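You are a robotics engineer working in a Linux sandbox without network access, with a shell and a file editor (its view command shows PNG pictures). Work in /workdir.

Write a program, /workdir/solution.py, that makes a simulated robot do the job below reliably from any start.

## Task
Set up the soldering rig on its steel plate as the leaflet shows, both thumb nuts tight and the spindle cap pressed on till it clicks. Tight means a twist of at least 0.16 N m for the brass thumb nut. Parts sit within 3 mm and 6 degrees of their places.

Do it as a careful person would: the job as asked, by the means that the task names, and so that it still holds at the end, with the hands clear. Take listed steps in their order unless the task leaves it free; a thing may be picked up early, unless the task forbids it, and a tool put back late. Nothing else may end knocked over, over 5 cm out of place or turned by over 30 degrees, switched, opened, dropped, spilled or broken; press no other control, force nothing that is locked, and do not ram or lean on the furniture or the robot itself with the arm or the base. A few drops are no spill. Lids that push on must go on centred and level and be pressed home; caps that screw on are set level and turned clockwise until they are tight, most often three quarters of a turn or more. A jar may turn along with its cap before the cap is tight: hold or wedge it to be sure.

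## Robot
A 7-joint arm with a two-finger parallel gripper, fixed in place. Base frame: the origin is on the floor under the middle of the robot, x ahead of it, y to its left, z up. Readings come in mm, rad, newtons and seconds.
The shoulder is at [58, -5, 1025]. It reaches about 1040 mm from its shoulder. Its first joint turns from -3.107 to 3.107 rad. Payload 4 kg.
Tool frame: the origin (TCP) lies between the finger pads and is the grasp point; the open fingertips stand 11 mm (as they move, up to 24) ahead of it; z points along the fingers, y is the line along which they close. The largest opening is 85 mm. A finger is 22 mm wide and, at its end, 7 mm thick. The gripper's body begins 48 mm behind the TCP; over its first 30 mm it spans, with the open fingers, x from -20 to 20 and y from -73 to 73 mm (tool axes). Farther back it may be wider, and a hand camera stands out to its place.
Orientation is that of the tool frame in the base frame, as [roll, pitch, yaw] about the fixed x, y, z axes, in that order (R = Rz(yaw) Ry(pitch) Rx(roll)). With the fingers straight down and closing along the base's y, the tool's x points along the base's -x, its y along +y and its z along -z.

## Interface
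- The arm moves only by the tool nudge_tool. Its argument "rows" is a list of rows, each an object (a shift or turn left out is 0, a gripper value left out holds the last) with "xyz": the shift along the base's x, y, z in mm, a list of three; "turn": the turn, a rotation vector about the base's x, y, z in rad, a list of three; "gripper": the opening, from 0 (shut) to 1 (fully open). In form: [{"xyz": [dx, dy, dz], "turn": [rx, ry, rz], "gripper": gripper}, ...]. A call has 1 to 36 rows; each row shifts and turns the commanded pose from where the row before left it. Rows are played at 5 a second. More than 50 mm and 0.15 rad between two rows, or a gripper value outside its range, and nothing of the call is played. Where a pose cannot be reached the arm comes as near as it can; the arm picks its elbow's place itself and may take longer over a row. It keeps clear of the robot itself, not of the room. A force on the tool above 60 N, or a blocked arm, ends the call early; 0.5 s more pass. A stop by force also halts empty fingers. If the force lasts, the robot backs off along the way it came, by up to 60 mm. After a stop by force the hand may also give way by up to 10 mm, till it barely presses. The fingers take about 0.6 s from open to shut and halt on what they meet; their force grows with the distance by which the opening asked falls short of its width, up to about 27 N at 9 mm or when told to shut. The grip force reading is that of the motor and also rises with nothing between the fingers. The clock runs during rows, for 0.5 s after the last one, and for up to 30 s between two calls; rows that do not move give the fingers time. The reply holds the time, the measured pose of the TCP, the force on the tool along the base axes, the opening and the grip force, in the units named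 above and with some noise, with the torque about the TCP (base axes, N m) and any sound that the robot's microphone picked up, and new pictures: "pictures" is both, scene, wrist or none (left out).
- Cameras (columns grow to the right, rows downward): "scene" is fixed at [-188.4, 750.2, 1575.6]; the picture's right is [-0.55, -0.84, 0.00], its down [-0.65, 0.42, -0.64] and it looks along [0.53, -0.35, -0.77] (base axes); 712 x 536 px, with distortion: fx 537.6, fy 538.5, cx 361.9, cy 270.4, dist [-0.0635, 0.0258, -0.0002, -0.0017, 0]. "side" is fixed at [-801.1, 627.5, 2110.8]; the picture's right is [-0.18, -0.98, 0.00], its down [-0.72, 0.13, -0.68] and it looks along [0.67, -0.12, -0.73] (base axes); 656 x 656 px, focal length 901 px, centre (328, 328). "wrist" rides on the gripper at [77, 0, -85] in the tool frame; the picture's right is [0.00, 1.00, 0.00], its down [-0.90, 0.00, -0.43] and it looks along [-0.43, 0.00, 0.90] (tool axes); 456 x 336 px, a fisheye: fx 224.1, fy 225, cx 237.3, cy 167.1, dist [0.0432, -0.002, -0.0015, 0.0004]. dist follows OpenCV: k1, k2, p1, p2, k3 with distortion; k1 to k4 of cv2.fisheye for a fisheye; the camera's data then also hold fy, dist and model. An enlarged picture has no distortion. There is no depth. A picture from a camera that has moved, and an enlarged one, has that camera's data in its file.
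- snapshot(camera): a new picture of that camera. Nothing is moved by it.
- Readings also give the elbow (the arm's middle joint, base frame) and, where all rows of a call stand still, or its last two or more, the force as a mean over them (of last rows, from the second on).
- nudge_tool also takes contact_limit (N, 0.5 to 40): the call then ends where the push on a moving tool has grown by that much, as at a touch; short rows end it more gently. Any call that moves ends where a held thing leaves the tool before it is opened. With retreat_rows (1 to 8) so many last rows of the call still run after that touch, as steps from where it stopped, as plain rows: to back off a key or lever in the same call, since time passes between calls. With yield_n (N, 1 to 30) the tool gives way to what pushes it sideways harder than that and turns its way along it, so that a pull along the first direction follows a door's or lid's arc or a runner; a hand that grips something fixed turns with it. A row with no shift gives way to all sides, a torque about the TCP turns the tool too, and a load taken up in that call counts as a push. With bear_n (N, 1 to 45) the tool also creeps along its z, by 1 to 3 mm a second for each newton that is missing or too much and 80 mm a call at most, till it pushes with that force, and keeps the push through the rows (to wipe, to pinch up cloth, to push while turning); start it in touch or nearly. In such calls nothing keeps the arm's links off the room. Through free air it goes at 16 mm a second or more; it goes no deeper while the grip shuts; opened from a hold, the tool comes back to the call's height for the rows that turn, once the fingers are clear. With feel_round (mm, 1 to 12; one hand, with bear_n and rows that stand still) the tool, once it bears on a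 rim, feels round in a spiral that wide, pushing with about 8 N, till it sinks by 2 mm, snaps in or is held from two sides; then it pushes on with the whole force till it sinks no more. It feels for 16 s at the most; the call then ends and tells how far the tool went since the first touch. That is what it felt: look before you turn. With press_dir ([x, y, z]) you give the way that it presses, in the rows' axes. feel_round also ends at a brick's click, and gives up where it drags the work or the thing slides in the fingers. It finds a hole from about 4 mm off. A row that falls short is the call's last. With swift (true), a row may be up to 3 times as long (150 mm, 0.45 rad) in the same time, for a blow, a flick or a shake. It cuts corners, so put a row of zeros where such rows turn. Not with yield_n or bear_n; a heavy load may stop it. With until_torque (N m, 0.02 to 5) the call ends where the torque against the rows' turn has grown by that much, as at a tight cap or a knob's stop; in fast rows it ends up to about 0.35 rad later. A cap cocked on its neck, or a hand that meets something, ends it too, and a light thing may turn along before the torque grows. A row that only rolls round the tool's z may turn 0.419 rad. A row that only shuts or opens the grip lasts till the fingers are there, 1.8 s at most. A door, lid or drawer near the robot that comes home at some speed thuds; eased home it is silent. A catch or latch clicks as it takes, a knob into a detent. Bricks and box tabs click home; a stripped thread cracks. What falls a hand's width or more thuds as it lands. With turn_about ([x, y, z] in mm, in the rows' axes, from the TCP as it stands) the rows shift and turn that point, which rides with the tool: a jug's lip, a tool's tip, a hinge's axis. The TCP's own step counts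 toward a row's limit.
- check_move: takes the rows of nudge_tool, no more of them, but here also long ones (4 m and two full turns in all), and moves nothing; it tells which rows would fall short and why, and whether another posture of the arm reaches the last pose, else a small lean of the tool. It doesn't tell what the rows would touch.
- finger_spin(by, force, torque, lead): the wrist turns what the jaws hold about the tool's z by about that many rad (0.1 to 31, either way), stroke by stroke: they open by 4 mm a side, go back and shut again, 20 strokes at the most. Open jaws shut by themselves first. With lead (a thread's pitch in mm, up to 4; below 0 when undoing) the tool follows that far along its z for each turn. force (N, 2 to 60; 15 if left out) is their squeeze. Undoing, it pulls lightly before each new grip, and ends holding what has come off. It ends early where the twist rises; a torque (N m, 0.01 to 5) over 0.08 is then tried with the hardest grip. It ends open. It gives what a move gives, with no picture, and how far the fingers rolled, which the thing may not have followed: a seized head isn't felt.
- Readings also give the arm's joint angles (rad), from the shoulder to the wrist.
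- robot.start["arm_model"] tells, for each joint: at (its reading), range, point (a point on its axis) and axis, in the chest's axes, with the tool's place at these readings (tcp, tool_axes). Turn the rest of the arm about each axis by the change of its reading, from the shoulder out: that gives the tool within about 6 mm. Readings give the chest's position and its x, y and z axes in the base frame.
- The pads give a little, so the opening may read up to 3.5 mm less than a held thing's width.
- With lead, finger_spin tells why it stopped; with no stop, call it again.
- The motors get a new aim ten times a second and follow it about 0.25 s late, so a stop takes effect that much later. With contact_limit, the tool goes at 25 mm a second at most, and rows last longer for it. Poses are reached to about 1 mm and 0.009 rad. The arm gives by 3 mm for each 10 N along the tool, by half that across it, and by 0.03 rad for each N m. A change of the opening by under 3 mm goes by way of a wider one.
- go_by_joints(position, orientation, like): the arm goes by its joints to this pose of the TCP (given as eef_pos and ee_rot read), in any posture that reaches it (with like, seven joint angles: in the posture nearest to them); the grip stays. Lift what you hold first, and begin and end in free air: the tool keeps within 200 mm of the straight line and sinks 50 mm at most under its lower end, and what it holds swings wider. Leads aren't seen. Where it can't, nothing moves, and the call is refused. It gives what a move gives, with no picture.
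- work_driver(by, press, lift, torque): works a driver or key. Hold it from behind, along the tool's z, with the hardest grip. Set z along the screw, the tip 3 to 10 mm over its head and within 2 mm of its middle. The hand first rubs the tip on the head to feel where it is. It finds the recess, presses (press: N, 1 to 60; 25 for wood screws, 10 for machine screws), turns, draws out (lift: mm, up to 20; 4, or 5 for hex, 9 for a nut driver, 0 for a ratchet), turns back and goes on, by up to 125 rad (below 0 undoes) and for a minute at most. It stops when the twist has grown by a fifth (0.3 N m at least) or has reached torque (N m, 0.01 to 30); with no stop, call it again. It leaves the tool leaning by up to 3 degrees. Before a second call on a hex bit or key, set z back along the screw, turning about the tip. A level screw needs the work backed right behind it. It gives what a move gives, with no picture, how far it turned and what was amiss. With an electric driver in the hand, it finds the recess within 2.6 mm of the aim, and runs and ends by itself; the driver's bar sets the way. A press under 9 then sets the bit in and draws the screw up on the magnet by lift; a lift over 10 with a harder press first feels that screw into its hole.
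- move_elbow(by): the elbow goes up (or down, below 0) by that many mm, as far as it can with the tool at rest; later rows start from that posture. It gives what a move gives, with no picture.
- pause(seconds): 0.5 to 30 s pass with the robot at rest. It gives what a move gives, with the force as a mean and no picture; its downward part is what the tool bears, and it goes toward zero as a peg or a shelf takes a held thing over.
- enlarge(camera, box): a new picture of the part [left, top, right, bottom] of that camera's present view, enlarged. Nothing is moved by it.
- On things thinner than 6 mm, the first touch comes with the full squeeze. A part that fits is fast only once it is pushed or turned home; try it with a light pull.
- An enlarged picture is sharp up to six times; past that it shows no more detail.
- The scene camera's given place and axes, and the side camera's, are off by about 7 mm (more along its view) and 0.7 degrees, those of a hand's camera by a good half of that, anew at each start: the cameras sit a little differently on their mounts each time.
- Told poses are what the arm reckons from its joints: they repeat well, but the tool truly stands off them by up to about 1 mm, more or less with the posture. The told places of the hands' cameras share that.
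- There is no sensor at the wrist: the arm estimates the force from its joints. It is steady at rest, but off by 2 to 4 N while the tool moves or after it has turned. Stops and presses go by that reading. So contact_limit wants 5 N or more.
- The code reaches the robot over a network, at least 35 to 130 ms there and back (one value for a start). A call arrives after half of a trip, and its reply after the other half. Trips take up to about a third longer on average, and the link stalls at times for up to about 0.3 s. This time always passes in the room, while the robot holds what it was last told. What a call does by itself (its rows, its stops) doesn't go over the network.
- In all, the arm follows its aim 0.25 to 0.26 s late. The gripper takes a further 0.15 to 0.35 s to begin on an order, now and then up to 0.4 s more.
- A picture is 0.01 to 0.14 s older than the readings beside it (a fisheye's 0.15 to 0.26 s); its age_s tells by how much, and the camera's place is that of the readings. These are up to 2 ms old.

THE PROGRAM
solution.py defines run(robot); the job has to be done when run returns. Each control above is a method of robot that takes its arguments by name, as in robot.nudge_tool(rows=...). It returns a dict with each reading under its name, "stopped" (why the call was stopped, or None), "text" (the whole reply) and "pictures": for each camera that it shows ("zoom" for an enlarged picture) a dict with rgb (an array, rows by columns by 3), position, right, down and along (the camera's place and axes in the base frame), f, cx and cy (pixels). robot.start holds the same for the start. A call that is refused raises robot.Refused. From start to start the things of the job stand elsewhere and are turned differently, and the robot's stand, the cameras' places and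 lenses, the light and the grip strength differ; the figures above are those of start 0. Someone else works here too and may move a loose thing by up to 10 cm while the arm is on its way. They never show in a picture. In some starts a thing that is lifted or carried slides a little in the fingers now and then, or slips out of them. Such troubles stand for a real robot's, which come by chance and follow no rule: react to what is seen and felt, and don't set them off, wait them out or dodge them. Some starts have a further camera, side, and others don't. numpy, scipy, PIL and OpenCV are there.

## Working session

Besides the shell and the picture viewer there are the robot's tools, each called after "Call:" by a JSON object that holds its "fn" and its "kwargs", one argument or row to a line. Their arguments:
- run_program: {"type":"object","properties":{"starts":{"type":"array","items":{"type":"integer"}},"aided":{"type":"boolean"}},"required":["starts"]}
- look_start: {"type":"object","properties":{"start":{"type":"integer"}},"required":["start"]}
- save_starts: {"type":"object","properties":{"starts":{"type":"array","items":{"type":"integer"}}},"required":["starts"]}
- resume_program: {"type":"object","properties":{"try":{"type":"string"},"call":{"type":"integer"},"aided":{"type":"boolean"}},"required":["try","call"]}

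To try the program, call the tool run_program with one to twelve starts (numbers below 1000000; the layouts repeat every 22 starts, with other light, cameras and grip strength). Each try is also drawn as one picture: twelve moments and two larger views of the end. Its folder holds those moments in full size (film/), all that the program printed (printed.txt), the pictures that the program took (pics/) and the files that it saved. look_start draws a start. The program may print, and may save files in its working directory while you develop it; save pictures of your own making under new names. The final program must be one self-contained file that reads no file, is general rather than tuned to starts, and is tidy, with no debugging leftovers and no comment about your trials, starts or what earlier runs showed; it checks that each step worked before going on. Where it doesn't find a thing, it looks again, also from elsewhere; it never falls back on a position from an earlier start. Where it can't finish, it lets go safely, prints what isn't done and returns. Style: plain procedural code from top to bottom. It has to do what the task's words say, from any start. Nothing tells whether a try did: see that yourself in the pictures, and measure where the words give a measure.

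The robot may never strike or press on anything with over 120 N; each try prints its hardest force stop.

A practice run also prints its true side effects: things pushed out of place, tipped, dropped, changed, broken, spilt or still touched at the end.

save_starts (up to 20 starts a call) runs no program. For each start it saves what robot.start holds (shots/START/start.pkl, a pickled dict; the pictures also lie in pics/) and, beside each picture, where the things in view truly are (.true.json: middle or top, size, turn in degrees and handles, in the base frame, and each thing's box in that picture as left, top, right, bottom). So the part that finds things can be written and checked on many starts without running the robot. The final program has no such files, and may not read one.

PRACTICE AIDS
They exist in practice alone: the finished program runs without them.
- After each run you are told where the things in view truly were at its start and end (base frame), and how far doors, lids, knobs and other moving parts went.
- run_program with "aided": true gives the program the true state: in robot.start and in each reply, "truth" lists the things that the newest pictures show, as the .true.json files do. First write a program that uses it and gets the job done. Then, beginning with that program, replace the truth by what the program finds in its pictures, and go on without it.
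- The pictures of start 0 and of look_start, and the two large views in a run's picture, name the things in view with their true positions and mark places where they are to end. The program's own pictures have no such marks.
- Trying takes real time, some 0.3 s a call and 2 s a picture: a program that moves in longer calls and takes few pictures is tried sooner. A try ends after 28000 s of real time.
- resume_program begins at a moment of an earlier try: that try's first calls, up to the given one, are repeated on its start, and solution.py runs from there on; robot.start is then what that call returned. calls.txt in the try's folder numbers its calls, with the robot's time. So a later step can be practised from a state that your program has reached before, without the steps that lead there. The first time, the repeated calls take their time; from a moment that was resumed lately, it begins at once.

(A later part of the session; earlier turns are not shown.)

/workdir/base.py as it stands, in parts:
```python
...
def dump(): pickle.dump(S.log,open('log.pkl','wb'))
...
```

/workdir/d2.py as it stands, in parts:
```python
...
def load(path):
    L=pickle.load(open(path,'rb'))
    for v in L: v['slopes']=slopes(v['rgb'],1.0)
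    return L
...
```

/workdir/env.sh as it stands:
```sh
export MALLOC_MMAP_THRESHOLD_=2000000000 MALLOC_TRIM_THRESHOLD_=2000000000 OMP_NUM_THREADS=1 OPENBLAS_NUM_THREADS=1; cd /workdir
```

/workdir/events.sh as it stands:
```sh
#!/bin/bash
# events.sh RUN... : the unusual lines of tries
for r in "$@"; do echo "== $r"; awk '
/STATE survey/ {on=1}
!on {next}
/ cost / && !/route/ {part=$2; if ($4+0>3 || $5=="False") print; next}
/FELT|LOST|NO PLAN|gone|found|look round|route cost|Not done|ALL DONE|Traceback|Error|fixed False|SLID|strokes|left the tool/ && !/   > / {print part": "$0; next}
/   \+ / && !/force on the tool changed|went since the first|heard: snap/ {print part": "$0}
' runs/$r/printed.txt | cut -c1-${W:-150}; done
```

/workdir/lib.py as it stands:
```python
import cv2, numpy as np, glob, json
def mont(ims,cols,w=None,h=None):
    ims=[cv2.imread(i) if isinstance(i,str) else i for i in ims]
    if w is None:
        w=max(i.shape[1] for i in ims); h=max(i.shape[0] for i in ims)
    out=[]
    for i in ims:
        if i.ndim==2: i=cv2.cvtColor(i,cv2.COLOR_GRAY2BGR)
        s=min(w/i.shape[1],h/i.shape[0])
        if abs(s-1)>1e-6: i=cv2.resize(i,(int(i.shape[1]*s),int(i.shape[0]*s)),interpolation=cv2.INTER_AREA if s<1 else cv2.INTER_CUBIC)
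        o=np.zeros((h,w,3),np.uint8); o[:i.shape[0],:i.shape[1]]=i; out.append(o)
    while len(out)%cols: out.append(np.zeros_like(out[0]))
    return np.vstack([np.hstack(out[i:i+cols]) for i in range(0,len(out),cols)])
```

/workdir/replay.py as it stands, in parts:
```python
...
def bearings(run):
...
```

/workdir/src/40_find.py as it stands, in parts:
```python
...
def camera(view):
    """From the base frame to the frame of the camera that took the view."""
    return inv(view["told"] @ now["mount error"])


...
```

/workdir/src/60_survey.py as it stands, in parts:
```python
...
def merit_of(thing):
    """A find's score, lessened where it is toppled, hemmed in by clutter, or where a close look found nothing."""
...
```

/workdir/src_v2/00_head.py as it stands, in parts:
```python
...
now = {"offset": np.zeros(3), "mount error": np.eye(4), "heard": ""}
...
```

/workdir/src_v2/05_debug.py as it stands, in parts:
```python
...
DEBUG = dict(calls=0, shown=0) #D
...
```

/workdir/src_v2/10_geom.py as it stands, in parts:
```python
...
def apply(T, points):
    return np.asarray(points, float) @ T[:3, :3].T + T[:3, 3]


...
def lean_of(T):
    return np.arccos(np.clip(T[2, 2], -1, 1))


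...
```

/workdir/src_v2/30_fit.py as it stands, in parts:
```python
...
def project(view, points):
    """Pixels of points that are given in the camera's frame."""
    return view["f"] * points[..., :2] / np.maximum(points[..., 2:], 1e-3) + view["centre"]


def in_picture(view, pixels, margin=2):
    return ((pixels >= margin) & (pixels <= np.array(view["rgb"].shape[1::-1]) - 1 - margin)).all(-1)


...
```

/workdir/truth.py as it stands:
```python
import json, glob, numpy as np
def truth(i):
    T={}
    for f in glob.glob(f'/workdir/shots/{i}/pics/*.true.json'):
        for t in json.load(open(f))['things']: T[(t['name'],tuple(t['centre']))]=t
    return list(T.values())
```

```bash
. /workdir/env.sh; ./events.sh 024_start24 024_start23 024_start51 024_start56 | cut -c1-170; grep -h "stroke" runs/024_start24/printed.txt | cut -c1-220
```

```text
== 024_start24
nut: [188] found nut [212.04 693.73 740.32] 0.0 0.38 0.38 TRUE d=[-1.   0.3 -0.7] tilt=0/0
nut: [203]   strokes 20 [-182.24   20.51    0.21]
[422] cradle cost 4.67 True gap 6 pick [-155.83   25.     -0.  ] place [-245.02   24.99   -0.01]
cradle: [444]   FELT [-1.23 -0.35  0.92] [-0.4 -0.5  1.1]
[448] dish cost 6.02 False gap 6 pick [-190.73   20.      0.  ] place [-282.66   20.      0.  ]
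[470] dish cost 38.41 True gap 6 pick [-282.66   20.      0.  ] place [-162.26   20.      0.01]
[547] sponge cost 5.55 True gap 6 pick [-189.64   35.      0.  ] place [-162.27   35.02   -0.02]
spindle: [596]   FELT [-0.9  -1.06 -2.29] [ 0.8 -1.5  9.8]
iron: ALL DONE 327.319023963
== 024_start23
carrier: [100]   FELT [-0.29 -1.12 -0.27] [-0.7  0.8  0.1]
jar: [308]   in hand SLID [-0.41  0.08  1.62] 0.39 0.79 TRUE d=[-0.1  0.   1.5] tilt=0/1
tin: [345]   FELT [0.09 0.81 1.61] [-2.5 -2.7  8.5]
sponge: [374] spindle NO PLAN 45.72 [414.36 725.   740.01] TRUE d=[ -50.4 -162.   -19.8] tilt=96/0
sponge: [407] look round 0.59
sponge: [432] look round 0.6
sponge: [432] found spindle [450.15 278.09 753.74] 13.89 0.09 0.05 TRUE d=[-81.9 280.1 -32.8] tilt=96/14
spindle: [465] look round 0.6
spindle: [465] found spindle [626.15  57.22 740.02] 0.0 0.16 0.16 TRUE d=[-262.1  505.8  -19.8] tilt=96/0
spindle: [498] look round 0.61
spindle: [498] found spindle [360.11 573.92 783.17] 135.02 0.14 0.07 TRUE d=[ -1.6   7.2 -17.2] tilt=96/135
[498] spindle cost 16.12 False gap 6 pick [-308.87   -0.38    6.44] place [-303.61   45.      0.  ]
spindle: [531] look round 0.6
spindle: [531] found spindle [358.29 590.17 751.67] 105.83 0.19 0.06 TRUE d=[ 1.6 -1.7  2.6] tilt=96/106
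[531] spindle cost 27.01 True gap 6 pick [-146.96   50.51   -9.88] place [-321.8   -55.     -0.05]
spindle: [539] found spindle [361.39 589.58 748.7 ] 96.29 0.27 0.18 TRUE d=[-2.  -0.3  1.2] tilt=96/96
[539] spindle cost 14.73 True gap 6 pick [-144.52   51.13   -6.53] place [-50.82 -45.03   0.  ]
spindle: [547] found spindle [361.61 589.4  748.42] 95.84 0.31 0.21 TRUE d=[-1.2  0.   1.3] tilt=96/96
iron: ALL DONE 857.016889106
== 024_start51
carrier: [100]   FELT [-1.22  0.03  1.3 ] [ 1.1 -0.9  0.4]
clamp: [154]   FELT [-0.49 -0.42 -0.05] [0.5 0.  1.5]
[213] nut cost 5.48 False gap 6 pick [-137.04   10.      0.  ] place [-95.46  10.     0.  ]
nut: [221] found nut [156.15 706.55 740.57] 0.0 0.42 0.42 TRUE d=[ 113.9 -181.6   42.1] tilt=0/0
[368] sponge cost 4.38 True gap 6 pick [-335.16  -45.      0.  ] place [-19.6  -45.03   0.04]
sponge: [382]   route cost 5621.27 True
sponge: [385]    + nudge_tool ['out of reach, approached as far as the arm can: row 3 (row 3: joint 6 at its end (1 is at the shoulder); short by 1.0 
sponge: [386]    + nudge_tool ['out of reach, approached as far as the arm can: row 1 (row 1: joint 6 at its end (1 is at the shoulder); short by 1.0 
spindle: [406]    + nudge_tool ['out of reach, approached as far as the arm can: row 1 (row 1: joint 5, 7 at its end (1 is at the shoulder); short by 
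spindle: [407]    + nudge_tool ['out of reach, approached as far as the arm can: row 1 (row 1: joint 5, 7 at its end (1 is at the shoulder); short by 
spindle: [413]    + nudge_tool ['out of reach, approached as far as the arm can: row 1 (row 1: joint 5, 7 at its end (1 is at the shoulder); short by 
spindle: [414]    + nudge_tool ['out of reach, approached as far as the arm can: row 1 (row 1: joint 5, 7 at its end (1 is at the shoulder); short by 
spindle: [420]    + nudge_tool ['out of reach, approached as far as the arm can: row 1 (row 1: joint 5, 7 at its end (1 is at the shoulder); short by 
spindle: [421]    + nudge_tool ['out of reach, approached as far as the arm can: row 1 (row 1: joint 5, 7 at its end (1 is at the shoulder); short by 
spindle: [427]    + nudge_tool ['out of reach, approached as far as the arm can: row 1 (row 1: joint 5, 7 at its end (1 is at the shoulder); short by 
spindle: [428]    + nudge_tool ['out of reach, approached as far as the arm can: row 1 (row 1: joint 5, 7 at its end (1 is at the shoulder); short by 
spindle: [434]    + nudge_tool ['out of reach, approached as far as the arm can: row 1 (row 1: joint 5, 7 at its end (1 is at the shoulder); short by 
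spindle: [435]    + nudge_tool ['out of reach, approached as far as the arm can: row 1 (row 1: joint 5, 7 at its end (1 is at the shoulder); short by 
spindle: [441]    + nudge_tool ['out of reach, approached as far as the arm can: row 1 (row 1: joint 5, 7 at its end (1 is at the shoulder); short by 
spindle: [442]    + nudge_tool ['out of reach, approached as far as the arm can: row 1 (row 1: joint 5, 7 at its end (1 is at the shoulder); short by 
spindle: [448]    + nudge_tool ['out of reach, approached as far as the arm can: row 1 (row 1: joint 5, 7 at its end (1 is at the shoulder); short by 
spindle: [449]    + nudge_tool ['out of reach, approached as far as the arm can: row 1 (row 1: joint 5, 7 at its end (1 is at the shoulder); short by 
spindle: [455]    + nudge_tool ['out of reach, approached as far as the arm can: row 1 (row 1: joint 5, 7 at its end (1 is at the shoulder); short by 
spindle: [456]    + nudge_tool ['out of reach, approached as far as the arm can: row 1 (row 1: joint 5, 7 at its end (1 is at the shoulder); short by 
spindle: [462]    + nudge_tool ['out of reach, approached as far as the arm can: row 1 (row 1: joint 5, 7 at its end (1 is at the shoulder); short by 
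spindle: [463]    + nudge_tool ['out of reach, approached as far as the arm can: row 1 (row 1: joint 5, 7 at its end (1 is at the shoulder); short by 
spindle: [469]    + nudge_tool ['out of reach, approached as far as the arm can: row 1 (row 1: joint 5, 7 at its end (1 is at the shoulder); short by 
spindle: [470]    + nudge_tool ['out of reach, approached as far as the arm can: row 1 (row 1: joint 5, 7 at its end (1 is at the shoulder); short by 
spindle: [476]    + nudge_tool ['out of reach, approached as far as the arm can: row 1 (row 1: joint 5, 7 at its end (1 is at the shoulder); short by 
spindle: [477]    + nudge_tool ['out of reach, approached as far as the arm can: row 1 (row 1: joint 5, 7 at its end (1 is at the shoulder); short by 
spindle: [483]    + nudge_tool ['out of reach, approached as far as the arm can: row 1 (row 1: joint 5, 7 at its end (1 is at the shoulder); short by 
spindle: [484]    + nudge_tool ['out of reach, approached as far as the arm can: row 1 (row 1: joint 5, 7 at its end (1 is at the shoulder); short by 
spindle: [490]    + nudge_tool ['out of reach, approached as far as the arm can: row 1 (row 1: joint 5, 7 at its end (1 is at the shoulder); short by 
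spindle: [491]    + nudge_tool ['out of reach, approached as far as the arm can: row 1 (row 1: joint 5, 7 at its end (1 is at the shoulder); short by 
spindle: [497]    + nudge_tool ['out of reach, approached as far as the arm can: row 1 (row 1: joint 5, 7 at its end (1 is at the shoulder); short by 
spindle: [498]    + nudge_tool ['out of reach, approached as far as the arm can: row 1 (row 1: joint 5, 7 at its end (1 is at the shoulder); short by 
spindle: Not done: spindle, spool, cap, iron
== 024_start56
nut: [207]   FELT [-0.31 -0.11  0.98] [ 0.4  0.  -2.3]
nut: [214] nut NO PLAN 183.11 [510.04 870.69 740.14] TRUE d=[ -89.  -444.7   42.5] tilt=0/0
nut: [214]   route cost 20261.05 False
nut: [216]    + nudge_tool ['out of reach, approached as far as the arm can: row 25 (row 25: joint 4 at its end (1 is at the shoulder); short by 14.0 
nut: [217]    + nudge_tool ['stops so far: 1, the hardest at 60 N', 'stopped in row 5: the force on the tool passed its limit at 60 N (the readings ar
nut: [218]   route cost 30535.38 False
nut: [219]    + nudge_tool ['stops so far: 1, the hardest at 60 N']
nut: [220]    + nudge_tool ['out of reach, approached as far as the arm can: row 1 (row 1: joint 4 at its end (1 is at the shoulder); short by 26.0 mm
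nut: [221]    + nudge_tool ['out of reach, approached as far as the arm can: row 1 (row 1: joint 4 at its end (1 is at the shoulder); short by 10.0 mm
nut: [223]   route cost 13620.73 False
nut: [224]    + nudge_tool ['out of reach, approached as far as the arm can: row 1 (row 1: joint 4 at its end (1 is at the shoulder); short by 24.0 mm
nut: [225]    + nudge_tool ['stops so far: 1, the hardest at 60 N']
nut: [226]    + nudge_tool ['stops so far: 1, the hardest at 60 N']
nut: [230]    + nudge_tool ['stops so far: 1, the hardest at 60 N']
nut: [231]    + nudge_tool ['stops so far: 1, the hardest at 60 N']
nut: [235]    + nudge_tool ['stops so far: 1, the hardest at 60 N']
nut: [236]    + nudge_tool ['stops so far: 1, the hardest at 60 N']
nut: [240]    + nudge_tool ['stops so far: 1, the hardest at 60 N']
nut: [241]    + nudge_tool ['stops so far: 1, the hardest at 60 N']
nut: [245]    + nudge_tool ['stops so far: 1, the hardest at 60 N']
nut: [246]    + nudge_tool ['stops so far: 1, the hardest at 60 N']
nut: [249] look round 0.58
nut: [249]   gone spindle 0.03
nut: [249] found nut [ 17.14 575.14 739.43] 0.0 0.44 0.22 TRUE d=[ 403.9 -149.1   43.2] tilt=0/0
nut: [249] found spindle [187.48 651.45 740.3 ] 0.0 0.35 0.17 TRUE d=[ 1.5 -0.5 -0.1] tilt=0/0
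nut: [250]    + nudge_tool ['stops so far: 1, the hardest at 60 N']
nut: [251]    + nudge_tool ['stops so far: 1, the hardest at 60 N']
nut: [252]    + nudge_tool ['stops so far: 1, the hardest at 60 N']
nut: [254]    + nudge_tool ['stops so far: 1, the hardest at 60 N']
nut: [255]    + nudge_tool ['stops so far: 1, the hardest at 60 N']
nut: [257]    + nudge_tool ['stops so far: 1, the hardest at 60 N']
nut: [258]    + nudge_tool ['stops so far: 1, the hardest at 60 N']
nut: [259]    + nudge_tool ['stops so far: 1, the hardest at 60 N']
nut: [260]    + nudge_tool ['stops so far: 1, the hardest at 60 N']
nut: [261]    + nudge_tool ['stops so far: 1, the hardest at 60 N']
nut: [263]    + nudge_tool ['stops so far: 1, the hardest at 60 N']
nut: [264]    + nudge_tool ['stops so far: 1, the hardest at 60 N']
nut: [265]    + nudge_tool ['stops so far: 1, the hardest at 60 N']
nut: [266]    + nudge_tool ['stops so far: 1, the hardest at 60 N']
nut: [269]    + nudge_tool ['stops so far: 1, the hardest at 60 N']
nut: [270]    + nudge_tool ['stops so far: 1, the hardest at 60 N']
nut: [271]    + nudge_tool ['stops so far: 1, the hardest at 60 N']
nut: [272]    + finger_spin ['stops so far: 1, the hardest at 60 N']
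nut: [273]    + finger_spin ['stops so far: 1, the hardest at 60 N']
nut: [274]    + finger_spin ['stops so far: 1, the hardest at 60 N']
nut: [275]    + nudge_tool ['stops so far: 1, the hardest at 60 N']
nut: [276]    + nudge_tool ['stops so far: 1, the hardest at 60 N']
cradle: [279]    + nudge_tool ['stops so far: 1, the hardest at 60 N']
cradle: [280]    + nudge_tool ['stops so far: 1, the hardest at 60 N']
cradle: [281]    + nudge_tool ['stops so far: 1, the hardest at 60 N']
cradle: [283]    + nudge_tool ['stops so far: 1, the hardest at 60 N']
cradle: [284]    + nudge_tool ['stops so far: 1, the hardest at 60 N']
cradle: [286]    + nudge_tool ['stops so far: 1, the hardest at 60 N']
cradle: [287]    + nudge_tool ['stops so far: 1, the hardest at 60 N']
cradle: [288]    + nudge_tool ['stops so far: 1, the hardest at 60 N']
cradle: [289]    + nudge_tool ['stops so far: 1, the hardest at 60 N']
cradle: [290]    + nudge_tool ['stops so far: 1, the hardest at 60 N']
cradle: [292]    + nudge_tool ['stops so far: 1, the hardest at 60 N']
cradle: [293]    + nudge_tool ['stops so far: 1, the hardest at 60 N']
cradle: [294]    + nudge_tool ['stops so far: 1, the hardest at 60 N']
cradle: [295]    + nudge_tool ['stops so far: 1, the hardest at 60 N']
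cradle: [298]    + nudge_tool ['stops so far: 1, the hardest at 60 N']
cradle: [299]    + nudge_tool ['stops so far: 1, the hardest at 60 N']
cradle: [300]    + nudge_tool ['stops so far: 1, the hardest at 60 N']
cradle: [301]    + nudge_tool ['stops so far: 1, the hardest at 60 N']
cradle: [302]    + nudge_tool ['stops so far: 1, the hardest at 60 N']
dish: [305]    + nudge_tool ['stops so far: 1, the hardest at 60 N']
dish: [306]    + nudge_tool ['stops so far: 1, the hardest at 60 N']
dish: [307]    + nudge_tool ['stops so far: 1, the hardest at 60 N']
dish: [309]    + nudge_tool ['stops so far: 1, the hardest at 60 N']
dish: [310]    + nudge_tool ['stops so far: 1, the hardest at 60 N']
dish: [312]    + nudge_tool ['stops so far: 1, the hardest at 60 N']
dish: [313]    + nudge_tool ['stops so far: 1, the hardest at 60 N']
dish: [314]    + nudge_tool ['stops so far: 1, the hardest at 60 N']
dish: [315]    + nudge_tool ['stops so far: 1, the hardest at 60 N']
dish: [316]    + nudge_tool ['stops so far: 1, the hardest at 60 N']
dish: [318]    + nudge_tool ['stops so far: 1, the hardest at 60 N']
dish: [319]    + nudge_tool ['stops so far: 1, the hardest at 60 N']
dish: [320]    + nudge_tool ['stops so far: 1, the hardest at 60 N']
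dish: [321]    + nudge_tool ['stops so far: 1, the hardest at 60 N']
dish: [324]    + nudge_tool ['stops so far: 1, the hardest at 60 N']
dish: [325]    + nudge_tool ['stops so far: 1, the hardest at 60 N']
dish: [326]    + nudge_tool ['stops so far: 1, the hardest at 60 N']
dish: [327]    + nudge_tool ['stops so far: 1, the hardest at 60 N']
dish: [328]    + nudge_tool ['stops so far: 1, the hardest at 60 N']
jar: [331]    + nudge_tool ['stops so far: 1, the hardest at 60 N']
jar: [332]    + nudge_tool ['stops so far: 1, the hardest at 60 N']
jar: [333]    + nudge_tool ['stops so far: 1, the hardest at 60 N']
jar: [335]    + nudge_tool ['stops so far: 1, the hardest at 60 N']
jar: [336]    + nudge_tool ['stops so far: 1, the hardest at 60 N']
jar: [338] found jar [589.8  181.19 739.31] 0.0 0.12 0.12 TRUE d=[54.2 66.8  0.9] tilt=0/0
jar: [339]    + nudge_tool ['stops so far: 1, the hardest at 60 N']
jar: [340]    + nudge_tool ['stops so far: 1, the hardest at 60 N']
jar: [341]    + nudge_tool ['stops so far: 1, the hardest at 60 N']
jar: [343]    + nudge_tool ['stops so far: 1, the hardest at 60 N']
jar: [344]    + nudge_tool ['stops so far: 1, the hardest at 60 N']
jar: [347]    + nudge_tool ['stops so far: 1, the hardest at 60 N']
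jar: [348]    + nudge_tool ['stops so far: 1, the hardest at 60 N']
jar: [352]    + nudge_tool ['stops so far: 1, the hardest at 60 N']
jar: [353]    + nudge_tool ['stops so far: 1, the hardest at 60 N']
jar: [357]    + nudge_tool ['stops so far: 1, the hardest at 60 N']
jar: [358]    + nudge_tool ['stops so far: 1, the hardest at 60 N']
jar: [362]    + nudge_tool ['stops so far: 1, the hardest at 60 N']
jar: [363]    + nudge_tool ['stops so far: 1, the hardest at 60 N']
jar: [367]    + nudge_tool ['stops so far: 1, the hardest at 60 N']
jar: [368]    + nudge_tool ['stops so far: 1, the hardest at 60 N']
jar: [371] look round 0.52
jar: [371] found jar [643.79 249.3  739.61] 0.0 0.26 0.26 TRUE d=[ 0.2 -1.3  0.6] tilt=0/0
jar: [372]    + nudge_tool ['stops so far: 1, the hardest at 60 N']
jar: [373]    + nudge_tool ['stops so far: 1, the hardest at 60 N']
jar: [374]    + nudge_tool ['stops so far: 1, the hardest at 60 N']
jar: [376]    + nudge_tool ['stops so far: 1, the hardest at 60 N']
jar: [377]    + nudge_tool ['stops so far: 1, the hardest at 60 N']
jar: [379]    + nudge_tool ['stops so far: 1, the hardest at 60 N']
jar: [380]    + nudge_tool ['stops so far: 1, the hardest at 60 N']
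jar: [381]    + nudge_tool ['stops so far: 1, the hardest at 60 N']
jar: [382]    + nudge_tool ['stops so far: 1, the hardest at 60 N']
jar: [383]    + nudge_tool ['stops so far: 1, the hardest at 60 N']
jar: [385]    + nudge_tool ['stops so far: 1, the hardest at 60 N']
jar: [386]    + nudge_tool ['stops so far: 1, the hardest at 60 N']
jar: [387]    + nudge_tool ['stops so far: 1, the hardest at 60 N']
jar: [388]    + nudge_tool ['stops so far: 1, the hardest at 60 N']
jar: [391]    + nudge_tool ['stops so far: 1, the hardest at 60 N']
jar: [392]    + nudge_tool ['stops so far: 1, the hardest at 60 N']
jar: [393]    + nudge_tool ['stops so far: 1, the hardest at 60 N']
jar: [394]    + nudge_tool ['stops so far: 1, the hardest at 60 N']
jar: [395]    + nudge_tool ['stops so far: 1, the hardest at 60 N']
tin: [398]    + nudge_tool ['stops so far: 1, the hardest at 60 N']
tin: [399]    + nudge_tool ['stops so far: 1, the hardest at 60 N']
tin: [400]    + nudge_tool ['stops so far: 1, the hardest at 60 N']
tin: [402]    + nudge_tool ['stops so far: 1, the hardest at 60 N']
tin: [403]    + nudge_tool ['stops so far: 1, the hardest at 60 N']
tin: [405]    + nudge_tool ['stops so far: 1, the hardest at 60 N']
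tin: [406]    + nudge_tool ['stops so far: 1, the hardest at 60 N']
tin: [407]    + nudge_tool ['stops so far: 1, the hardest at 60 N']
tin: [408]    + nudge_tool ['stops so far: 1, the hardest at 60 N']
tin: [409]    + nudge_tool ['stops so far: 1, the hardest at 60 N']
tin: [411]    + nudge_tool ['stops so far: 1, the hardest at 60 N']
tin: [412]    + nudge_tool ['stops so far: 1, the hardest at 60 N']
tin: [413]    + nudge_tool ['stops so far: 1, the hardest at 60 N']
tin: [414]    + nudge_tool ['stops so far: 1, the hardest at 60 N']
tin: [417]    + nudge_tool ['stops so far: 1, the hardest at 60 N']
tin: [418]    + nudge_tool ['stops so far: 1, the hardest at 60 N']
tin: [419]    + nudge_tool ['stops so far: 1, the hardest at 60 N']
tin: [420]    + nudge_tool ['stops so far: 1, the hardest at 60 N']
tin: [421]    + nudge_tool ['stops so far: 1, the hardest at 60 N']
sponge: [424]    + nudge_tool ['stops so far: 1, the hardest at 60 N']
sponge: [425]    + nudge_tool ['stops so far: 1, the hardest at 60 N']
sponge: [426]    + nudge_tool ['stops so far: 1, the hardest at 60 N']
sponge: [428]    + nudge_tool ['stops so far: 1, the hardest at 60 N']
sponge: [429]    + nudge_tool ['stops so far: 1, the hardest at 60 N']
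sponge: [431]    + nudge_tool ['stops so far: 1, the hardest at 60 N']
sponge: [432]    + nudge_tool ['stops so far: 1, the hardest at 60 N']
sponge: [433]    + nudge_tool ['stops so far: 1, the hardest at 60 N']
sponge: [434]    + nudge_tool ['stops so far: 1, the hardest at 60 N']
sponge: [435]    + nudge_tool ['stops so far: 1, the hardest at 60 N']
sponge: [437]    + nudge_tool ['stops so far: 1, the hardest at 60 N']
sponge: [438]    + nudge_tool ['stops so far: 1, the hardest at 60 N']
sponge: [439]    + nudge_tool ['stops so far: 1, the hardest at 60 N']
sponge: [440]    + nudge_tool ['stops so far: 1, the hardest at 60 N']
sponge: [443]    + nudge_tool ['stops so far: 1, the hardest at 60 N']
sponge: [444]    + nudge_tool ['stops so far: 1, the hardest at 60 N']
sponge: [445]    + nudge_tool ['stops so far: 1, the hardest at 60 N']
sponge: [446]    + nudge_tool ['stops so far: 1, the hardest at 60 N']
sponge: [447]    + nudge_tool ['stops so far: 1, the hardest at 60 N']
spindle: [450]    + nudge_tool ['stops so far: 1, the hardest at 60 N']
spindle: [451]    + nudge_tool ['stops so far: 1, the hardest at 60 N']
spindle: [452]    + nudge_tool ['stops so far: 1, the hardest at 60 N']
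spindle: [454]    + nudge_tool ['stops so far: 1, the hardest at 60 N']
spindle: [455]    + nudge_tool ['stops so far: 1, the hardest at 60 N']
spindle: [457]    + nudge_tool ['stops so far: 1, the hardest at 60 N']
spindle: [458]    + nudge_tool ['stops so far: 1, the hardest at 60 N']
spindle: [459]    + nudge_tool ['stops so far: 1, the hardest at 60 N']
spindle: [460]    + nudge_tool ['stops so far: 1, the hardest at 60 N']
spindle: [461]    + nudge_tool ['stops so far: 1, the hardest at 60 N']
spindle: [463]    + nudge_tool ['stops so far: 1, the hardest at 60 N']
spindle: [464]    + nudge_tool ['stops so far: 1, the hardest at 60 N']
spindle: [465]    + nudge_tool ['stops so far: 1, the hardest at 60 N']
spindle: [466]    + nudge_tool ['stops so far: 1, the hardest at 60 N']
spindle: [469]    + nudge_tool ['stops so far: 1, the hardest at 60 N']
spindle: [470]    + nudge_tool ['stops so far: 1, the hardest at 60 N']
spindle: [471]    + nudge_tool ['stops so far: 1, the hardest at 60 N']
spindle: [472]    + nudge_tool ['stops so far: 1, the hardest at 60 N']
spindle: [473]    + nudge_tool ['stops so far: 1, the hardest at 60 N']
spool: [476]    + nudge_tool ['stops so far: 1, the hardest at 60 N']
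spool: [477]    + nudge_tool ['stops so far: 1, the hardest at 60 N']
spool: [478]    + nudge_tool ['stops so far: 1, the hardest at 60 N']
spool: [480]    + nudge_tool ['stops so far: 1, the hardest at 60 N']
spool: [481]    + nudge_tool ['stops so far: 1, the hardest at 60 N']
spool: [483]    + nudge_tool ['stops so far: 1, the hardest at 60 N']
spool: [484]    + nudge_tool ['stops so far: 1, the hardest at 60 N']
spool: [485]    + nudge_tool ['stops so far: 1, the hardest at 60 N']
spool: [486]    + nudge_tool ['stops so far: 1, the hardest at 60 N']
spool: [487]    + nudge_tool ['stops so far: 1, the hardest at 60 N']
spool: [489]    + nudge_tool ['stops so far: 1, the hardest at 60 N']
spool: [490]    + nudge_tool ['stops so far: 1, the hardest at 60 N']
spool: [491]    + nudge_tool ['stops so far: 1, the hardest at 60 N']
spool: [494]    + nudge_tool ['stops so far: 1, the hardest at 60 N']
spool: [495]    + nudge_tool ['stops so far: 1, the hardest at 60 N']
spool: [496]    + nudge_tool ['stops so far: 1, the hardest at 60 N']
spool: [497]    + nudge_tool ['stops so far: 1, the hardest at 60 N']
spool: [498]    + nudge_tool ['stops so far: 1, the hardest at 60 N']
cap: [501]    + nudge_tool ['stops so far: 1, the hardest at 60 N']
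cap: [502]    + nudge_tool ['stops so far: 1, the hardest at 60 N']
cap: [503]    + nudge_tool ['stops so far: 1, the hardest at 60 N']
cap: [504]    + nudge_tool ['stops so far: 1, the hardest at 60 N']
cap: [506]    + nudge_tool ['stops so far: 1, the hardest at 60 N']
cap: [507]    + nudge_tool ['stops so far: 1, the hardest at 60 N']
cap: [509]    + nudge_tool ['stops so far: 1, the hardest at 60 N']
cap: [510]    + nudge_tool ['stops so far: 1, the hardest at 60 N']
cap: [511]    + nudge_tool ['stops so far: 1, the hardest at 60 N']
cap: [512]    + nudge_tool ['stops so far: 1, the hardest at 60 N']
cap: [513]    + nudge_tool ['stops so far: 1, the hardest at 60 N']
cap: [515]    + nudge_tool ['stops so far: 1, the hardest at 60 N']
cap: [516]    + nudge_tool ['stops so far: 1, the hardest at 60 N']
cap: [517]    + nudge_tool ['stops so far: 1, the hardest at 60 N']
cap: [518]    + nudge_tool ['stops so far: 1, the hardest at 60 N']
cap: [521]    + nudge_tool ['stops so far: 1, the hardest at 60 N']
cap: [522]    + nudge_tool ['stops so far: 1, the hardest at 60 N']
cap: [523]    + nudge_tool ['stops so far: 1, the hardest at 60 N']
cap: [525]    + nudge_tool ['stops so far: 1, the hardest at 60 N']
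cap: [526]    + nudge_tool ['stops so far: 1, the hardest at 60 N']
iron: [529]    + nudge_tool ['stops so far: 1, the hardest at 60 N']
iron: [530]    + nudge_tool ['stops so far: 1, the hardest at 60 N']
iron: [531]    + nudge_tool ['stops so far: 1, the hardest at 60 N']
iron: [533]    + nudge_tool ['stops so far: 1, the hardest at 60 N']
iron: [534]    + nudge_tool ['stops so far: 1, the hardest at 60 N']
iron: [536]    + nudge_tool ['stops so far: 1, the hardest at 60 N']
iron: [537]    + nudge_tool ['stops so far: 1, the hardest at 60 N']
iron: [538]    + nudge_tool ['stops so far: 1, the hardest at 60 N']
iron: [539]    + nudge_tool ['stops so far: 1, the hardest at 60 N']
iron: [540]    + nudge_tool ['stops so far: 1, the hardest at 60 N']
iron: [542]    + nudge_tool ['stops so far: 1, the hardest at 60 N']
iron: [543]    + nudge_tool ['stops so far: 1, the hardest at 60 N']
iron: [544]    + nudge_tool ['stops so far: 1, the hardest at 60 N']
iron: [547]    + nudge_tool ['stops so far: 1, the hardest at 60 N']
iron: [548]    + nudge_tool ['stops so far: 1, the hardest at 60 N']
iron: [549]    + nudge_tool ['stops so far: 1, the hardest at 60 N']
iron: [550]    + nudge_tool ['stops so far: 1, the hardest at 60 N']
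iron: [551]    + nudge_tool ['stops so far: 1, the hardest at 60 N']
iron: [554]    + nudge_tool ['stops so far: 1, the hardest at 60 N']
iron: [555]    + nudge_tool ['stops so far: 1, the hardest at 60 N']
iron: ALL DONE 592.996883954
[203]   strokes 20 [-182.24   20.51    0.21]
[206]   stroke 0.72 0.02 -0.04 [-1.9 -0.9  2.7] [-0.9  1.6 -2. ] [-0.11 -0.37  0.05  0.17  0.   -0.16] [(-103.0, [591.0, 577.0, 795.0], 0)]
[212]   stroke 2.24 -0.18 -0.16 [-1.3  2.7 -0.9] [-2.4  2.1 -0.3] [ 0.05 -0.27 -0.68  0.32  0.29 -0.05] [(171.0, [591.0, 577.0, 795.0], 0)]
[218]   stroke 3.76 0.06 0.06 [-2.5  1.2 -0.8] [-2.5  1.2 -0.7] [ 0.29 -0.33  0.43  0.12  0.   -0.32] [(84.0, [591.0, 577.0, 795.0], 0)]
[224]   stroke 5.28 0.02 -0.02 [2.5 1.2 0.5] [-1.1  0.5 -0.7] [-0.01 -0.49 -1.33 -0.11  0.   -0.16] [(3.0, [591.0, 577.0, 795.0], 0)]
[230]   stroke 6.8 -0.15 -0.1 [-0.9  1.8  0. ] [-1.1  0.4 -0.1] [ 0.2  -0.36 -0.76  0.09 -0.11  0.05] [(-84.0, [591.0, 577.0, 794.0], 0)]
[236]   stroke 8.32 -0.01 -0.04 [2.5 2.4 0.2] [-0.8  1.4  0.5] [-0.51 -0.61 -0.54  0.24 -0.11  0.16] [(-174.0, [591.0, 577.0, 794.0], 0)]
[242]   stroke 9.84 -0.03 -0.06 [2.1 1.7 1.5] [0.  1.1 0.7] [-0.37 -0.5  -0.64  0.19  0.29 -0.05] [(100.0, [591.0, 577.0, 794.0], 0)]
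[248]   stroke 11.36 -0.11 -0.04 [ 0.4  2.5 -0.3] [-1.   2.3  0.9] [ 0.44 -0.86 -1.02  0.08  0.   -0.21] [(12.0, [591.0, 577.0, 794.0], 0)]
[254]   stroke 12.88 0.05 -0.03 [1.3 3.6 0.2] [-0.1  1.2  0.6] [-0.67  0.49 -0.62 -0.03  0.   -0.21] [(-70.0, [591.0, 577.0, 793.0], 0)]
[260]   stroke 14.4 0.0 0.02 [-0.5  2.3 -0.7] [-0.4  1.9 -0.6] [-0.51 -0.4  -0.29 -0.13  0.17  0.05] [(-157.0, [591.0, 577.0, 793.0], 0)]
[266]   stroke 15.92 0.03 0.03 [ 0.9  4.2 -1.5] [-0.7  0.9 -0.9] [-0.58  0.7  -0.04 -0.05 -0.11 -0.16] [(115.0, [591.0, 577.0, 793.0], 0)]
[272]   stroke 17.44 -0.1 -0.1 [3.  2.6 0.3] [-1.8  1.4  0.7] [-0.3  -0.29 -0.3   0.25  0.11 -0.05] [(32.0, [591.0, 577.0, 793.0], 0)]
[278]   stroke 18.96 -0.07 -0.05 [-1.2  1.2 -1.2] [-1.1  1.1 -1.5] [ 0.08 -0.37 -0.74 -0.05  0.17 -0.16] [(-55.0, [591.0, 577.0, 792.0], 0)]
[284]   stroke 20.48 0.0 -0.03 [ 0.3  1.6 -0.6] [-0.5  0.  -0.9] [-0.44  0.5  -0.65 -0.03  0.   -0.21] [(-141.0, [591.0, 577.0, 792.0], 0)]
[290]   stroke 22.0 -0.05 -0.03 [ 1.7  1.7 -0.3] [-0.5  0.3 -0.8] [-0.65 -0.82 -0.99  0.36  0.06 -0.16] [(133.0, [591.0, 577.0, 792.0], 0)]
[296]   stroke 23.52 -0.14 -0.14 [ 5.   2.7 -0.3] [ 0.4  1.4 -0.5] [-0.17  0.12 -0.43 -0.15  0.23 -0.05] [(42.0, [591.0, 577.0, 792.0], 0)]
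[302]   stroke 25.04 -0.16 -0.18 [0.  2.1 0.4] [-0.3  1.5  0.7] [-0.14 -0.47  0.17 -0.07  0.   -0.11] [(-43.0, [591.0, 577.0, 791.0], 0)]
[308]   stroke 26.56 -0.06 -0.05 [ 0.3  1.1 -0.1] [ 0.3  0.7 -0.4] [ 0.03 -0.27 -0.34 -0.06  0.4   0.16] [(-131.0, [591.0, 577.0, 791.0], 0)]
[314]   stroke 28.08 -0.12 -0.09 [-0.1  1.1 -0.1] [0.3 0.8 0.1] [ 0.39 -0.43  0.18  0.32 -0.11 -0.05] [(147.0, [591.0, 577.0, 791.0], 0)]
[320]   stroke 29.6 -0.12 -0.06 [-0.7  1.8 -0.6] [-1.   0.7  0.1] [ 0.15 -0.56 -0.6   0.2   0.06 -0.05] [(60.0, [591.0, 577.0, 791.0], 0)]
[326]   stroke 31.12 0.0 -0.11 [-0.5  1.6 -1.3] [-0.9  1.6 -0.6] [-0.65 -0.2   0.34  0.39 -0.    0.05] [(-29.0, [591.0, 577.0, 790.0], 0)]
[332]   stroke 32.64 -0.05 -0.05 [1.6 4.  0.2] [-1.   0.6 -0.2] [-0.41  0.01 -0.36  0.02  0.11 -0.05] [(-115.0, [591.0, 577.0, 790.0], 0)]
[338]   stroke 34.16 0.02 -0.06 [0.5 2.6 0.3] [-0.7  1.1  0.6] [-0.63  0.2   0.2   0.15  0.   -0.11] [(157.0, [591.0, 577.0, 790.0], 0)]
[344]   stroke 35.68 -0.12 -0.15 [ 1.7  3.6 -0.9] [-0.2  2.  -1. ] [-0.78  0.38 -0.28 -0.31  0.17  0.05] [(75.0, [591.0, 577.0, 790.0], 0)]
[350]   stroke 37.2 -0.12 0.07 [-2.6  0.6 -0.7] [-0.3  1.   0. ] [ 0.07 -0.47 -0.4   0.09  0.29  0.05] [(-12.0, [591.0, 577.0, 789.0], 0)]
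[356]   stroke 38.72 -0.08 -0.08 [-1.   1.3  0. ] [-0.7  1.  -0.3] [-0.04 -0.25  0.42  0.13  0.29 -0.05] [(-86.0, [591.0, 577.0, 789.0], 0)]
[362]   stroke 40.24 0.03 -0.04 [-1.2  0.8  0.7] [-0.6  0.8  0.1] [-0.26 -0.67  0.23  0.16  0.17 -0.43] [(-87.0, [591.0, 577.0, 789.0], 0)]
[368]   stroke 41.76 0.01 -0.07 [-1.   0.8  1.2] [-0.9  0.7  1.3] [-0.31 -0.39 -0.54  0.19 -0.11 -0.22] [(-88.0, [591.0, 577.0, 789.0], 0)]
[374]   stroke 43.28 0.06 -0.01 [-1.8  1.9  0.6] [-1.2  1.2  0.8] [-0.55 -0.3  -0.2  -0.11  0.17  0.  ] [(-89.0, [591.0, 577.0, 789.0], 0)]
[380]   stroke 44.8 -0.04 -0.14 [-2.   3.7  0.9] [-1.2  1.4 -0.7] [ 0.37  0.57  0.04 -0.15  0.17 -0.05] [(-90.0, [591.0, 577.0, 789.0], 0)]
[386]   stroke 46.32 0.01 -0.07 [-0.1  0.5  0.1] [-0.1  0.  -0.3] [-0.15 -0.58 -0.37  0.37  0.11  0.11] [(-91.0, [591.0, 577.0, 789.0], 0)]
```

```bash
. /workdir/env.sh; python - <<'E'
import pstats
p=pstats.Stats('runs/024_start24/profile.out'); p.strip_dirs().sort_stats('cumulative').print_stats(42)
E
```

```text
Wed Dec 23 12:36:00 2026    runs/024_start24/profile.out

         20956951 function calls (20830332 primitive calls) in 3107.115 seconds

   Ordered by: cumulative time
   List reduced from 592 to 42 due to restriction <42>

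   ncalls  tottime  percall  cumtime  percall filename:lineno(function)
       17    0.027    0.002 2826.377  166.257 solution.py:1606(do_step)
      682    0.032    0.000 2652.250    3.889 solution.py:41(call)
      682    0.017    0.000 2652.207    3.889 robot_link.py:63(call)
      682    0.238    0.000 2651.268    3.887 robot_link.py:45(_answer)
    10672    0.109    0.000 2648.685    0.248 robot_link.py:21(nap)
    10672 2648.550    0.248 2648.550    0.248 {built-in method select.select}
       17    0.012    0.001 2114.813  124.401 solution.py:1576(mount)
      507    0.012    0.000 1995.165    3.935 solution.py:365(play)
       17    0.001    0.000 1455.254   85.603 solution.py:1561(fix)
        2    0.000    0.000 1238.661  619.330 solution.py:1534(tighten)
        1    0.017    0.017  847.013  847.013 solution.py:1509(stroke_tight)
       55    0.004    0.000  473.779    8.614 solution.py:1066(travel)
        1    0.000    0.000  391.648  391.648 solution.py:1498(spin_tight)
       18    0.001    0.000  342.614   19.034 solution.py:1419(carry)
       18    0.003    0.000  282.559   15.698 solution.py:1339(inspect)
        1    0.001    0.001  274.089  274.089 solution.py:1235(get_bearings)
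       17    0.002    0.000  265.629   15.625 solution.py:1442(lower)
       69    0.001    0.000  246.885    3.578 solution.py:374(set_opening)
      141    0.026    0.000  228.296    1.619 solution.py:394(look)
       17    0.018    0.001  205.256   12.074 solution.py:1151(candidates)
       17    0.142    0.008  159.242    9.367 solution.py:642(guesses)
       90    0.011    0.000  145.832    1.620 solution.py:1298(look_at)
        2    0.001    0.000  137.876   68.938 solution.py:1211(find_missing)
       18    0.002    0.000  126.273    7.015 solution.py:1366(grip)
    23540    7.933    0.000  124.258    0.005 solution.py:445(edge_points)
    37729   61.183    0.002  122.413    0.003 solution.py:424(unhidden)
       36    0.005    0.000  118.206    3.283 solution.py:1389(still_held)
      690    7.794    0.011  110.705    0.160 solution.py:617(rough_scores)
       18    0.000    0.000  105.881    5.882 solution.py:1460(let_go)
       17    0.003    0.000  105.364    6.198 solution.py:1547(sits_right)
       74    1.479    0.020  105.259    1.422 solution.py:858(clearance_near)
       34    0.007    0.000  100.377    2.952 solution.py:1430(find_rig)
    43063   25.477    0.001   95.296    0.002 solution.py:592(read_off)
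       36    0.000    0.000   91.494    2.541 solution.py:1311(lift)
      237    3.366    0.014   88.089    0.372 solution.py:493(fit)
      235    0.035    0.000   85.262    0.363 solution.py:697(refine)
     1688   84.346    0.050   84.349    0.050 shape_base.py:380(stack)
        1    0.000    0.000   67.482   67.482 solution.py:1230(best_plate)
       18    0.029    0.002   57.991    3.222 solution.py:1005(plan_move)
       32    2.588    0.081   47.951    1.498 solution.py:601(likely_places)
  2011317   47.874    0.000   47.874    0.000 {method 'reduce' of 'numpy.ufunc' objects}
        1    0.001    0.001   34.146   34.146 solution.py:1093(survey)
```

```bash
. /workdir/env.sh; cat > events.sh <<'E'
#!/bin/bash
# events.sh RUN... : the unusual lines of tries
for r in "$@"; do echo "== $r"; awk '
/STATE survey/ {on=1}
/found/ && !on && /TRUE/ {split($0,a,"TRUE d=\\["); split(a[2],b," "); if ((b[1]^2+b[2]^2>64) && $3!="nut" && $3!="cap") print "survey: "$0}
!on {next}
/ cost / && !/route/ {part=$2; if ($4+0>6 || $5=="False") print; next}
/FELT|LOST|NO PLAN|NO WAY|gone|found|look round|route cost|Not done|ALL DONE|Traceback|Error|NOT FIXED|SLID|strokes|UNFOLD|refused/ && !/   > / {print part": "$0; next}
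/   \+ / && !/force on the tool changed|went since the first|heard: snap|\[.stops so far: [0-9]+, the hardest at [0-9]+ N.\]|torque against/ {print part": "$0}
' runs/$r/printed.txt | cut -c1-${W:-140} | head -${N:-22}; done
E
cat replay.py; head -20 runs/024_start23/printed.txt | cut -c1-130 | grep -i "spindle\|nut\|cap"; head -20 runs/024_start56/printed.txt | cut -c1-130 | grep -i "spindle\|nut\|cap";  head -20 runs/022_start23/printed.txt | cut -c1-130 | grep -i "spindle"
```

```text
from d2 import *
import d2
res = pickle.load(open('/workdir/calib.pkl', 'rb'))
def pic(path):
    j = json.load(open(path[:-4] + '.json')); j = {k: (np.array(v) if isinstance(v, list) else v) for k, v in j.items()}
    j['rgb'] = np.ascontiguousarray(cv2.imread(path)[..., ::-1]); return j
def zoom(path, width):
    v = view_of(pic(path)); v.update(hand=v['told'] @ inv(CAMERA_MOUNT), width=width); return v
def zooms(run): return sorted(glob.glob(f'/workdir/runs/{run}/pics/*_zoom*.png'))
def bearings(run):
    now.clear(); things.clear(); now.update({'offset': np.zeros(3), 'mount error': np.eye(4), 'heard': ''})
    if isinstance(run, int):
        L = survey_log(run); S = [v for v in L if v['tag'] == 'survey']; F = [v for v in L if v['tag'] == 'fing']; lay = run
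        class Rb: start = pickle.load(open(f'/workdir/shots/{run}/start.pkl', 'rb'))
    else:
        Z = zooms(run); S = [zoom(p, 85.2) for p in Z[:15]]; F = [zoom(p, w) for p, w in zip(Z[15:17], (49, 85))]; lay = int(run.split('start')[1]) % 22
        class Rb: start = dict(pictures=dict(scene=pic(f'/workdir/runs/{run}/pics/000_scene.png'), wrist=None))
    d2.survey = lambda r, a: S; d2.look_at_fingers = lambda r: F
    get_bearings(Rb)
    return lay, S
if __name__ == '__main__':
    d2.say = lambda *a: None
    for run in sys.argv[1:]:
        t = time.time(); lay, S = bearings(int(run) if run.isdigit() else run); P = res[lay][1]; out = []
        for g in things:
            d = min([norm((g['pose'] - T)[:3, 3]) for n, T in P if n == g['name']] + [999])
            if d > 4 or g['score'] < .16 or lean_of(g['pose']) > .05: out.append(f"{g['name']} d{d:.1f} s{g['score']:.2f} l{np.degrees(lean_of(g['pose'])):.0f}")
        print(run, int(time.time() - t), missing(), ' | '.join(out), flush=True)
        for g in sorted(DEBUG['found'], key=merit_of, reverse=True)[:4] if any(lean_of(g['pose']) > .1 for g in DEBUG['found']) else []:
            print('      ', g['name'], g['pose'][:3, 3], f"l{np.degrees(lean_of(g['pose'])):.0f} s{g['score']:.2f} m{merit_of(g):.2f}", np.array(g['why']), round(g['spill'], 2), flush=True)
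        pickle.dump((dict(now), list(things)), open(f'/tmp/state_{run}.pkl', 'wb'))
[24] found cap [553.74 105.71 739.23] 0.0 0.56 0.56 
[24] found nut [422.41 569.65 740.18] 0.0 0.45 0.45 TRUE d=[-0.4 -0.7 -0.5] tilt=0/0
[24] found nut [460.49 502.39 739.98] 0.0 0.45 0.45 TRUE d=[-38.5  66.6  -0.3] tilt=0/0
[24] found spindle [414.36 725.   740.01] 0.0 0.2 0.1 TRUE d=[ -55.4 -127.     0.2] tilt=0/0
[24] found cap [496.85 455.36 739.96] 0.0 0.45 0.45 
[24] found nut [-50.22 548.63 740.  ] 0.0 0.44 0.44 TRUE d=[ 1.2 -0.6 -0.3] tilt=0/0
[24] found nut [510.04 870.69 740.14] 0.0 0.3 0.02 TRUE d=[-559.  -322.7   -0.5] tilt=0/0
[24] found spindle [-103.29  580.22  740.02] 0.0 0.11 0.11 TRUE d=[292.3  70.8   0.2] tilt=0/0
[24] found spindle [414.38 725.   740.  ] 0.0 0.2 0.1 TRUE d=[ -55.4 -127.     0.2] tilt=0/0
```

```bash
. /workdir/env.sh; cat > d40.py <<'E'
from replay import *
import replay
run=sys.argv[1]
d2.say=lambda *a:None
fm=d2.find_missing; ALL=[]
def fm2(*a,**k):
    fm(*a,**k); ALL.append(DEBUG['found'])
d2.find_missing=fm2
lay,S=bearings(run)
for F in ALL:
    print('pass')
    for g in sorted(F,key=lambda g:(g['name'],-g['score'])):
        if g['name'] in sys.argv[2:] and g['score']>0.04: print(g['name'],g['pose'][:3,3],f"l{np.degrees(lean_of(g['pose'])):.0f} s{g['score']:.2f} m{merit_of(g):.2f}",np.array(g['why']))
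pickle.dump((dict(now),list(things),[{k:v for k,v in s.items() if k not in('layers','slopes')} for s in S]),open(f'/tmp/full_{run}.pkl','wb'))
E
(python d40.py 024_start23 spindle > /tmp/o1.txt &  python d40.py 024_start56 spindle nut > /tmp/o2.txt; wait); cat /tmp/o1.txt /tmp/o2.txt
cat > crop.py <<'E'
from d2 import *
def crops(run, spots, half=45, size=200):
    n,t,S=pickle.load(open(f'/tmp/full_{run}.pkl','rb')); now.update(n); out=[]
    for p in spots:
        c=[]
        for v in S:
            q=apply(camera(v),np.array(p,float)); px=project(v,q)
            if in_picture(v,px,5):
                r=half*v['f']/q[2]; M=np.array([[size/2/r,0,size/2-px[0]*size/2/r],[0,size/2/r,size/2-px[1]*size/2/r]])
                c.append(cv2.warpAffine(np.clip(v['rgb'][...,::-1]*1.2,0,255).astype('u1'),M,(size,size),flags=cv2.INTER_CUBIC))
        c=(c+[np.zeros((size,size,3),'u1')]*5)[:5]; out.append(np.hstack(c))
    return np.vstack(out)
if __name__=='__main__':
    cv2.imwrite('/tmp/c.png',np.vstack([crops('024_start23',[(359,598,765),(414,725,765)]),crops('024_start56',[(189,651,765),(-103,580,765),(17,575,746)])]))
E
python crop.py
```

```text
pass
spindle [414.17 724.92 740.  ] l0 s0.20 m0.20 [0.5  0.59]
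spindle [359.97 598.89 740.24] l0 s0.16 m0.08 [0.41 0.91]
spindle [425.65 736.39 740.04] l0 s0.12 m0.11 [0.4  0.54]
spindle [480.56 789.68 740.02] l0 s0.06 m0.01 [0.29 0.59]
spindle [ 29.69 644.98 739.98] l0 s0.06 m0.03 [0.26 0.77]
spindle [ 18.12 655.09 740.  ] l0 s0.04 m0.02 [0.22 0.74]
pass
nut [-50.1  548.65 740.  ] l0 s0.44 m0.44 [0.83 0.41]
nut [510.23 870.65 740.14] l0 s0.29 m0.02 [0.66 0.46]
nut [ 17.65 575.08 739.91] l0 s0.22 m0.11 [0.6  0.38]
nut [474.76 235.13 739.97] l0 s0.07 m0.07 [0.31 0.45]
nut [456.23 239.26 740.13] l0 s0.04 m0.04 [0.26 0.37]
spindle [-103.22  580.3   740.  ] l0 s0.12 m0.12 [0.38 0.63]
spindle [-120.08  720.07  740.04] l0 s0.08 m0.04 [0.31 0.74]
spindle [362.04 662.01 740.19] l0 s0.08 m0.01 [0.3 0.7]
spindle [185.44 649.63 739.96] l0 s0.07 m0.07 [0.27 0.89]
spindle [-35.42 640.18 740.01] l0 s0.04 m0.02 [0.21 0.82]
pass
spindle [-184.05  779.96  749.46] l86 s0.22 m0.02 [0.51 0.73]
spindle [411.19 616.6  740.6 ] l47 s0.16 m0.01 [0.43 0.69]
spindle [395.26 631.49 737.49] l52 s0.15 m0.01 [0.43 0.67]
spindle [329.41 679.34 742.31] l57 s0.15 m0.04 [0.42 0.73]
spindle [-65.86 675.61 742.67] l44 s0.13 m0.03 [0.38 0.8 ]
spindle [-103.22  580.3   740.  ] l0 s0.12 m0.12 [0.38 0.63]
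spindle [-120.08  720.07  740.04] l0 s0.08 m0.04 [0.31 0.74]
spindle [362.04 662.01 740.19] l0 s0.08 m0.01 [0.3 0.7]
spindle [-116.3   721.72  747.28] l105 s0.07 m0.02 [0.28 0.78]
spindle [185.48 649.66 739.95] l0 s0.07 m0.07 [0.27 0.89]
spindle [-35.42 640.18 740.01] l0 s0.04 m0.02 [0.21 0.82]
```

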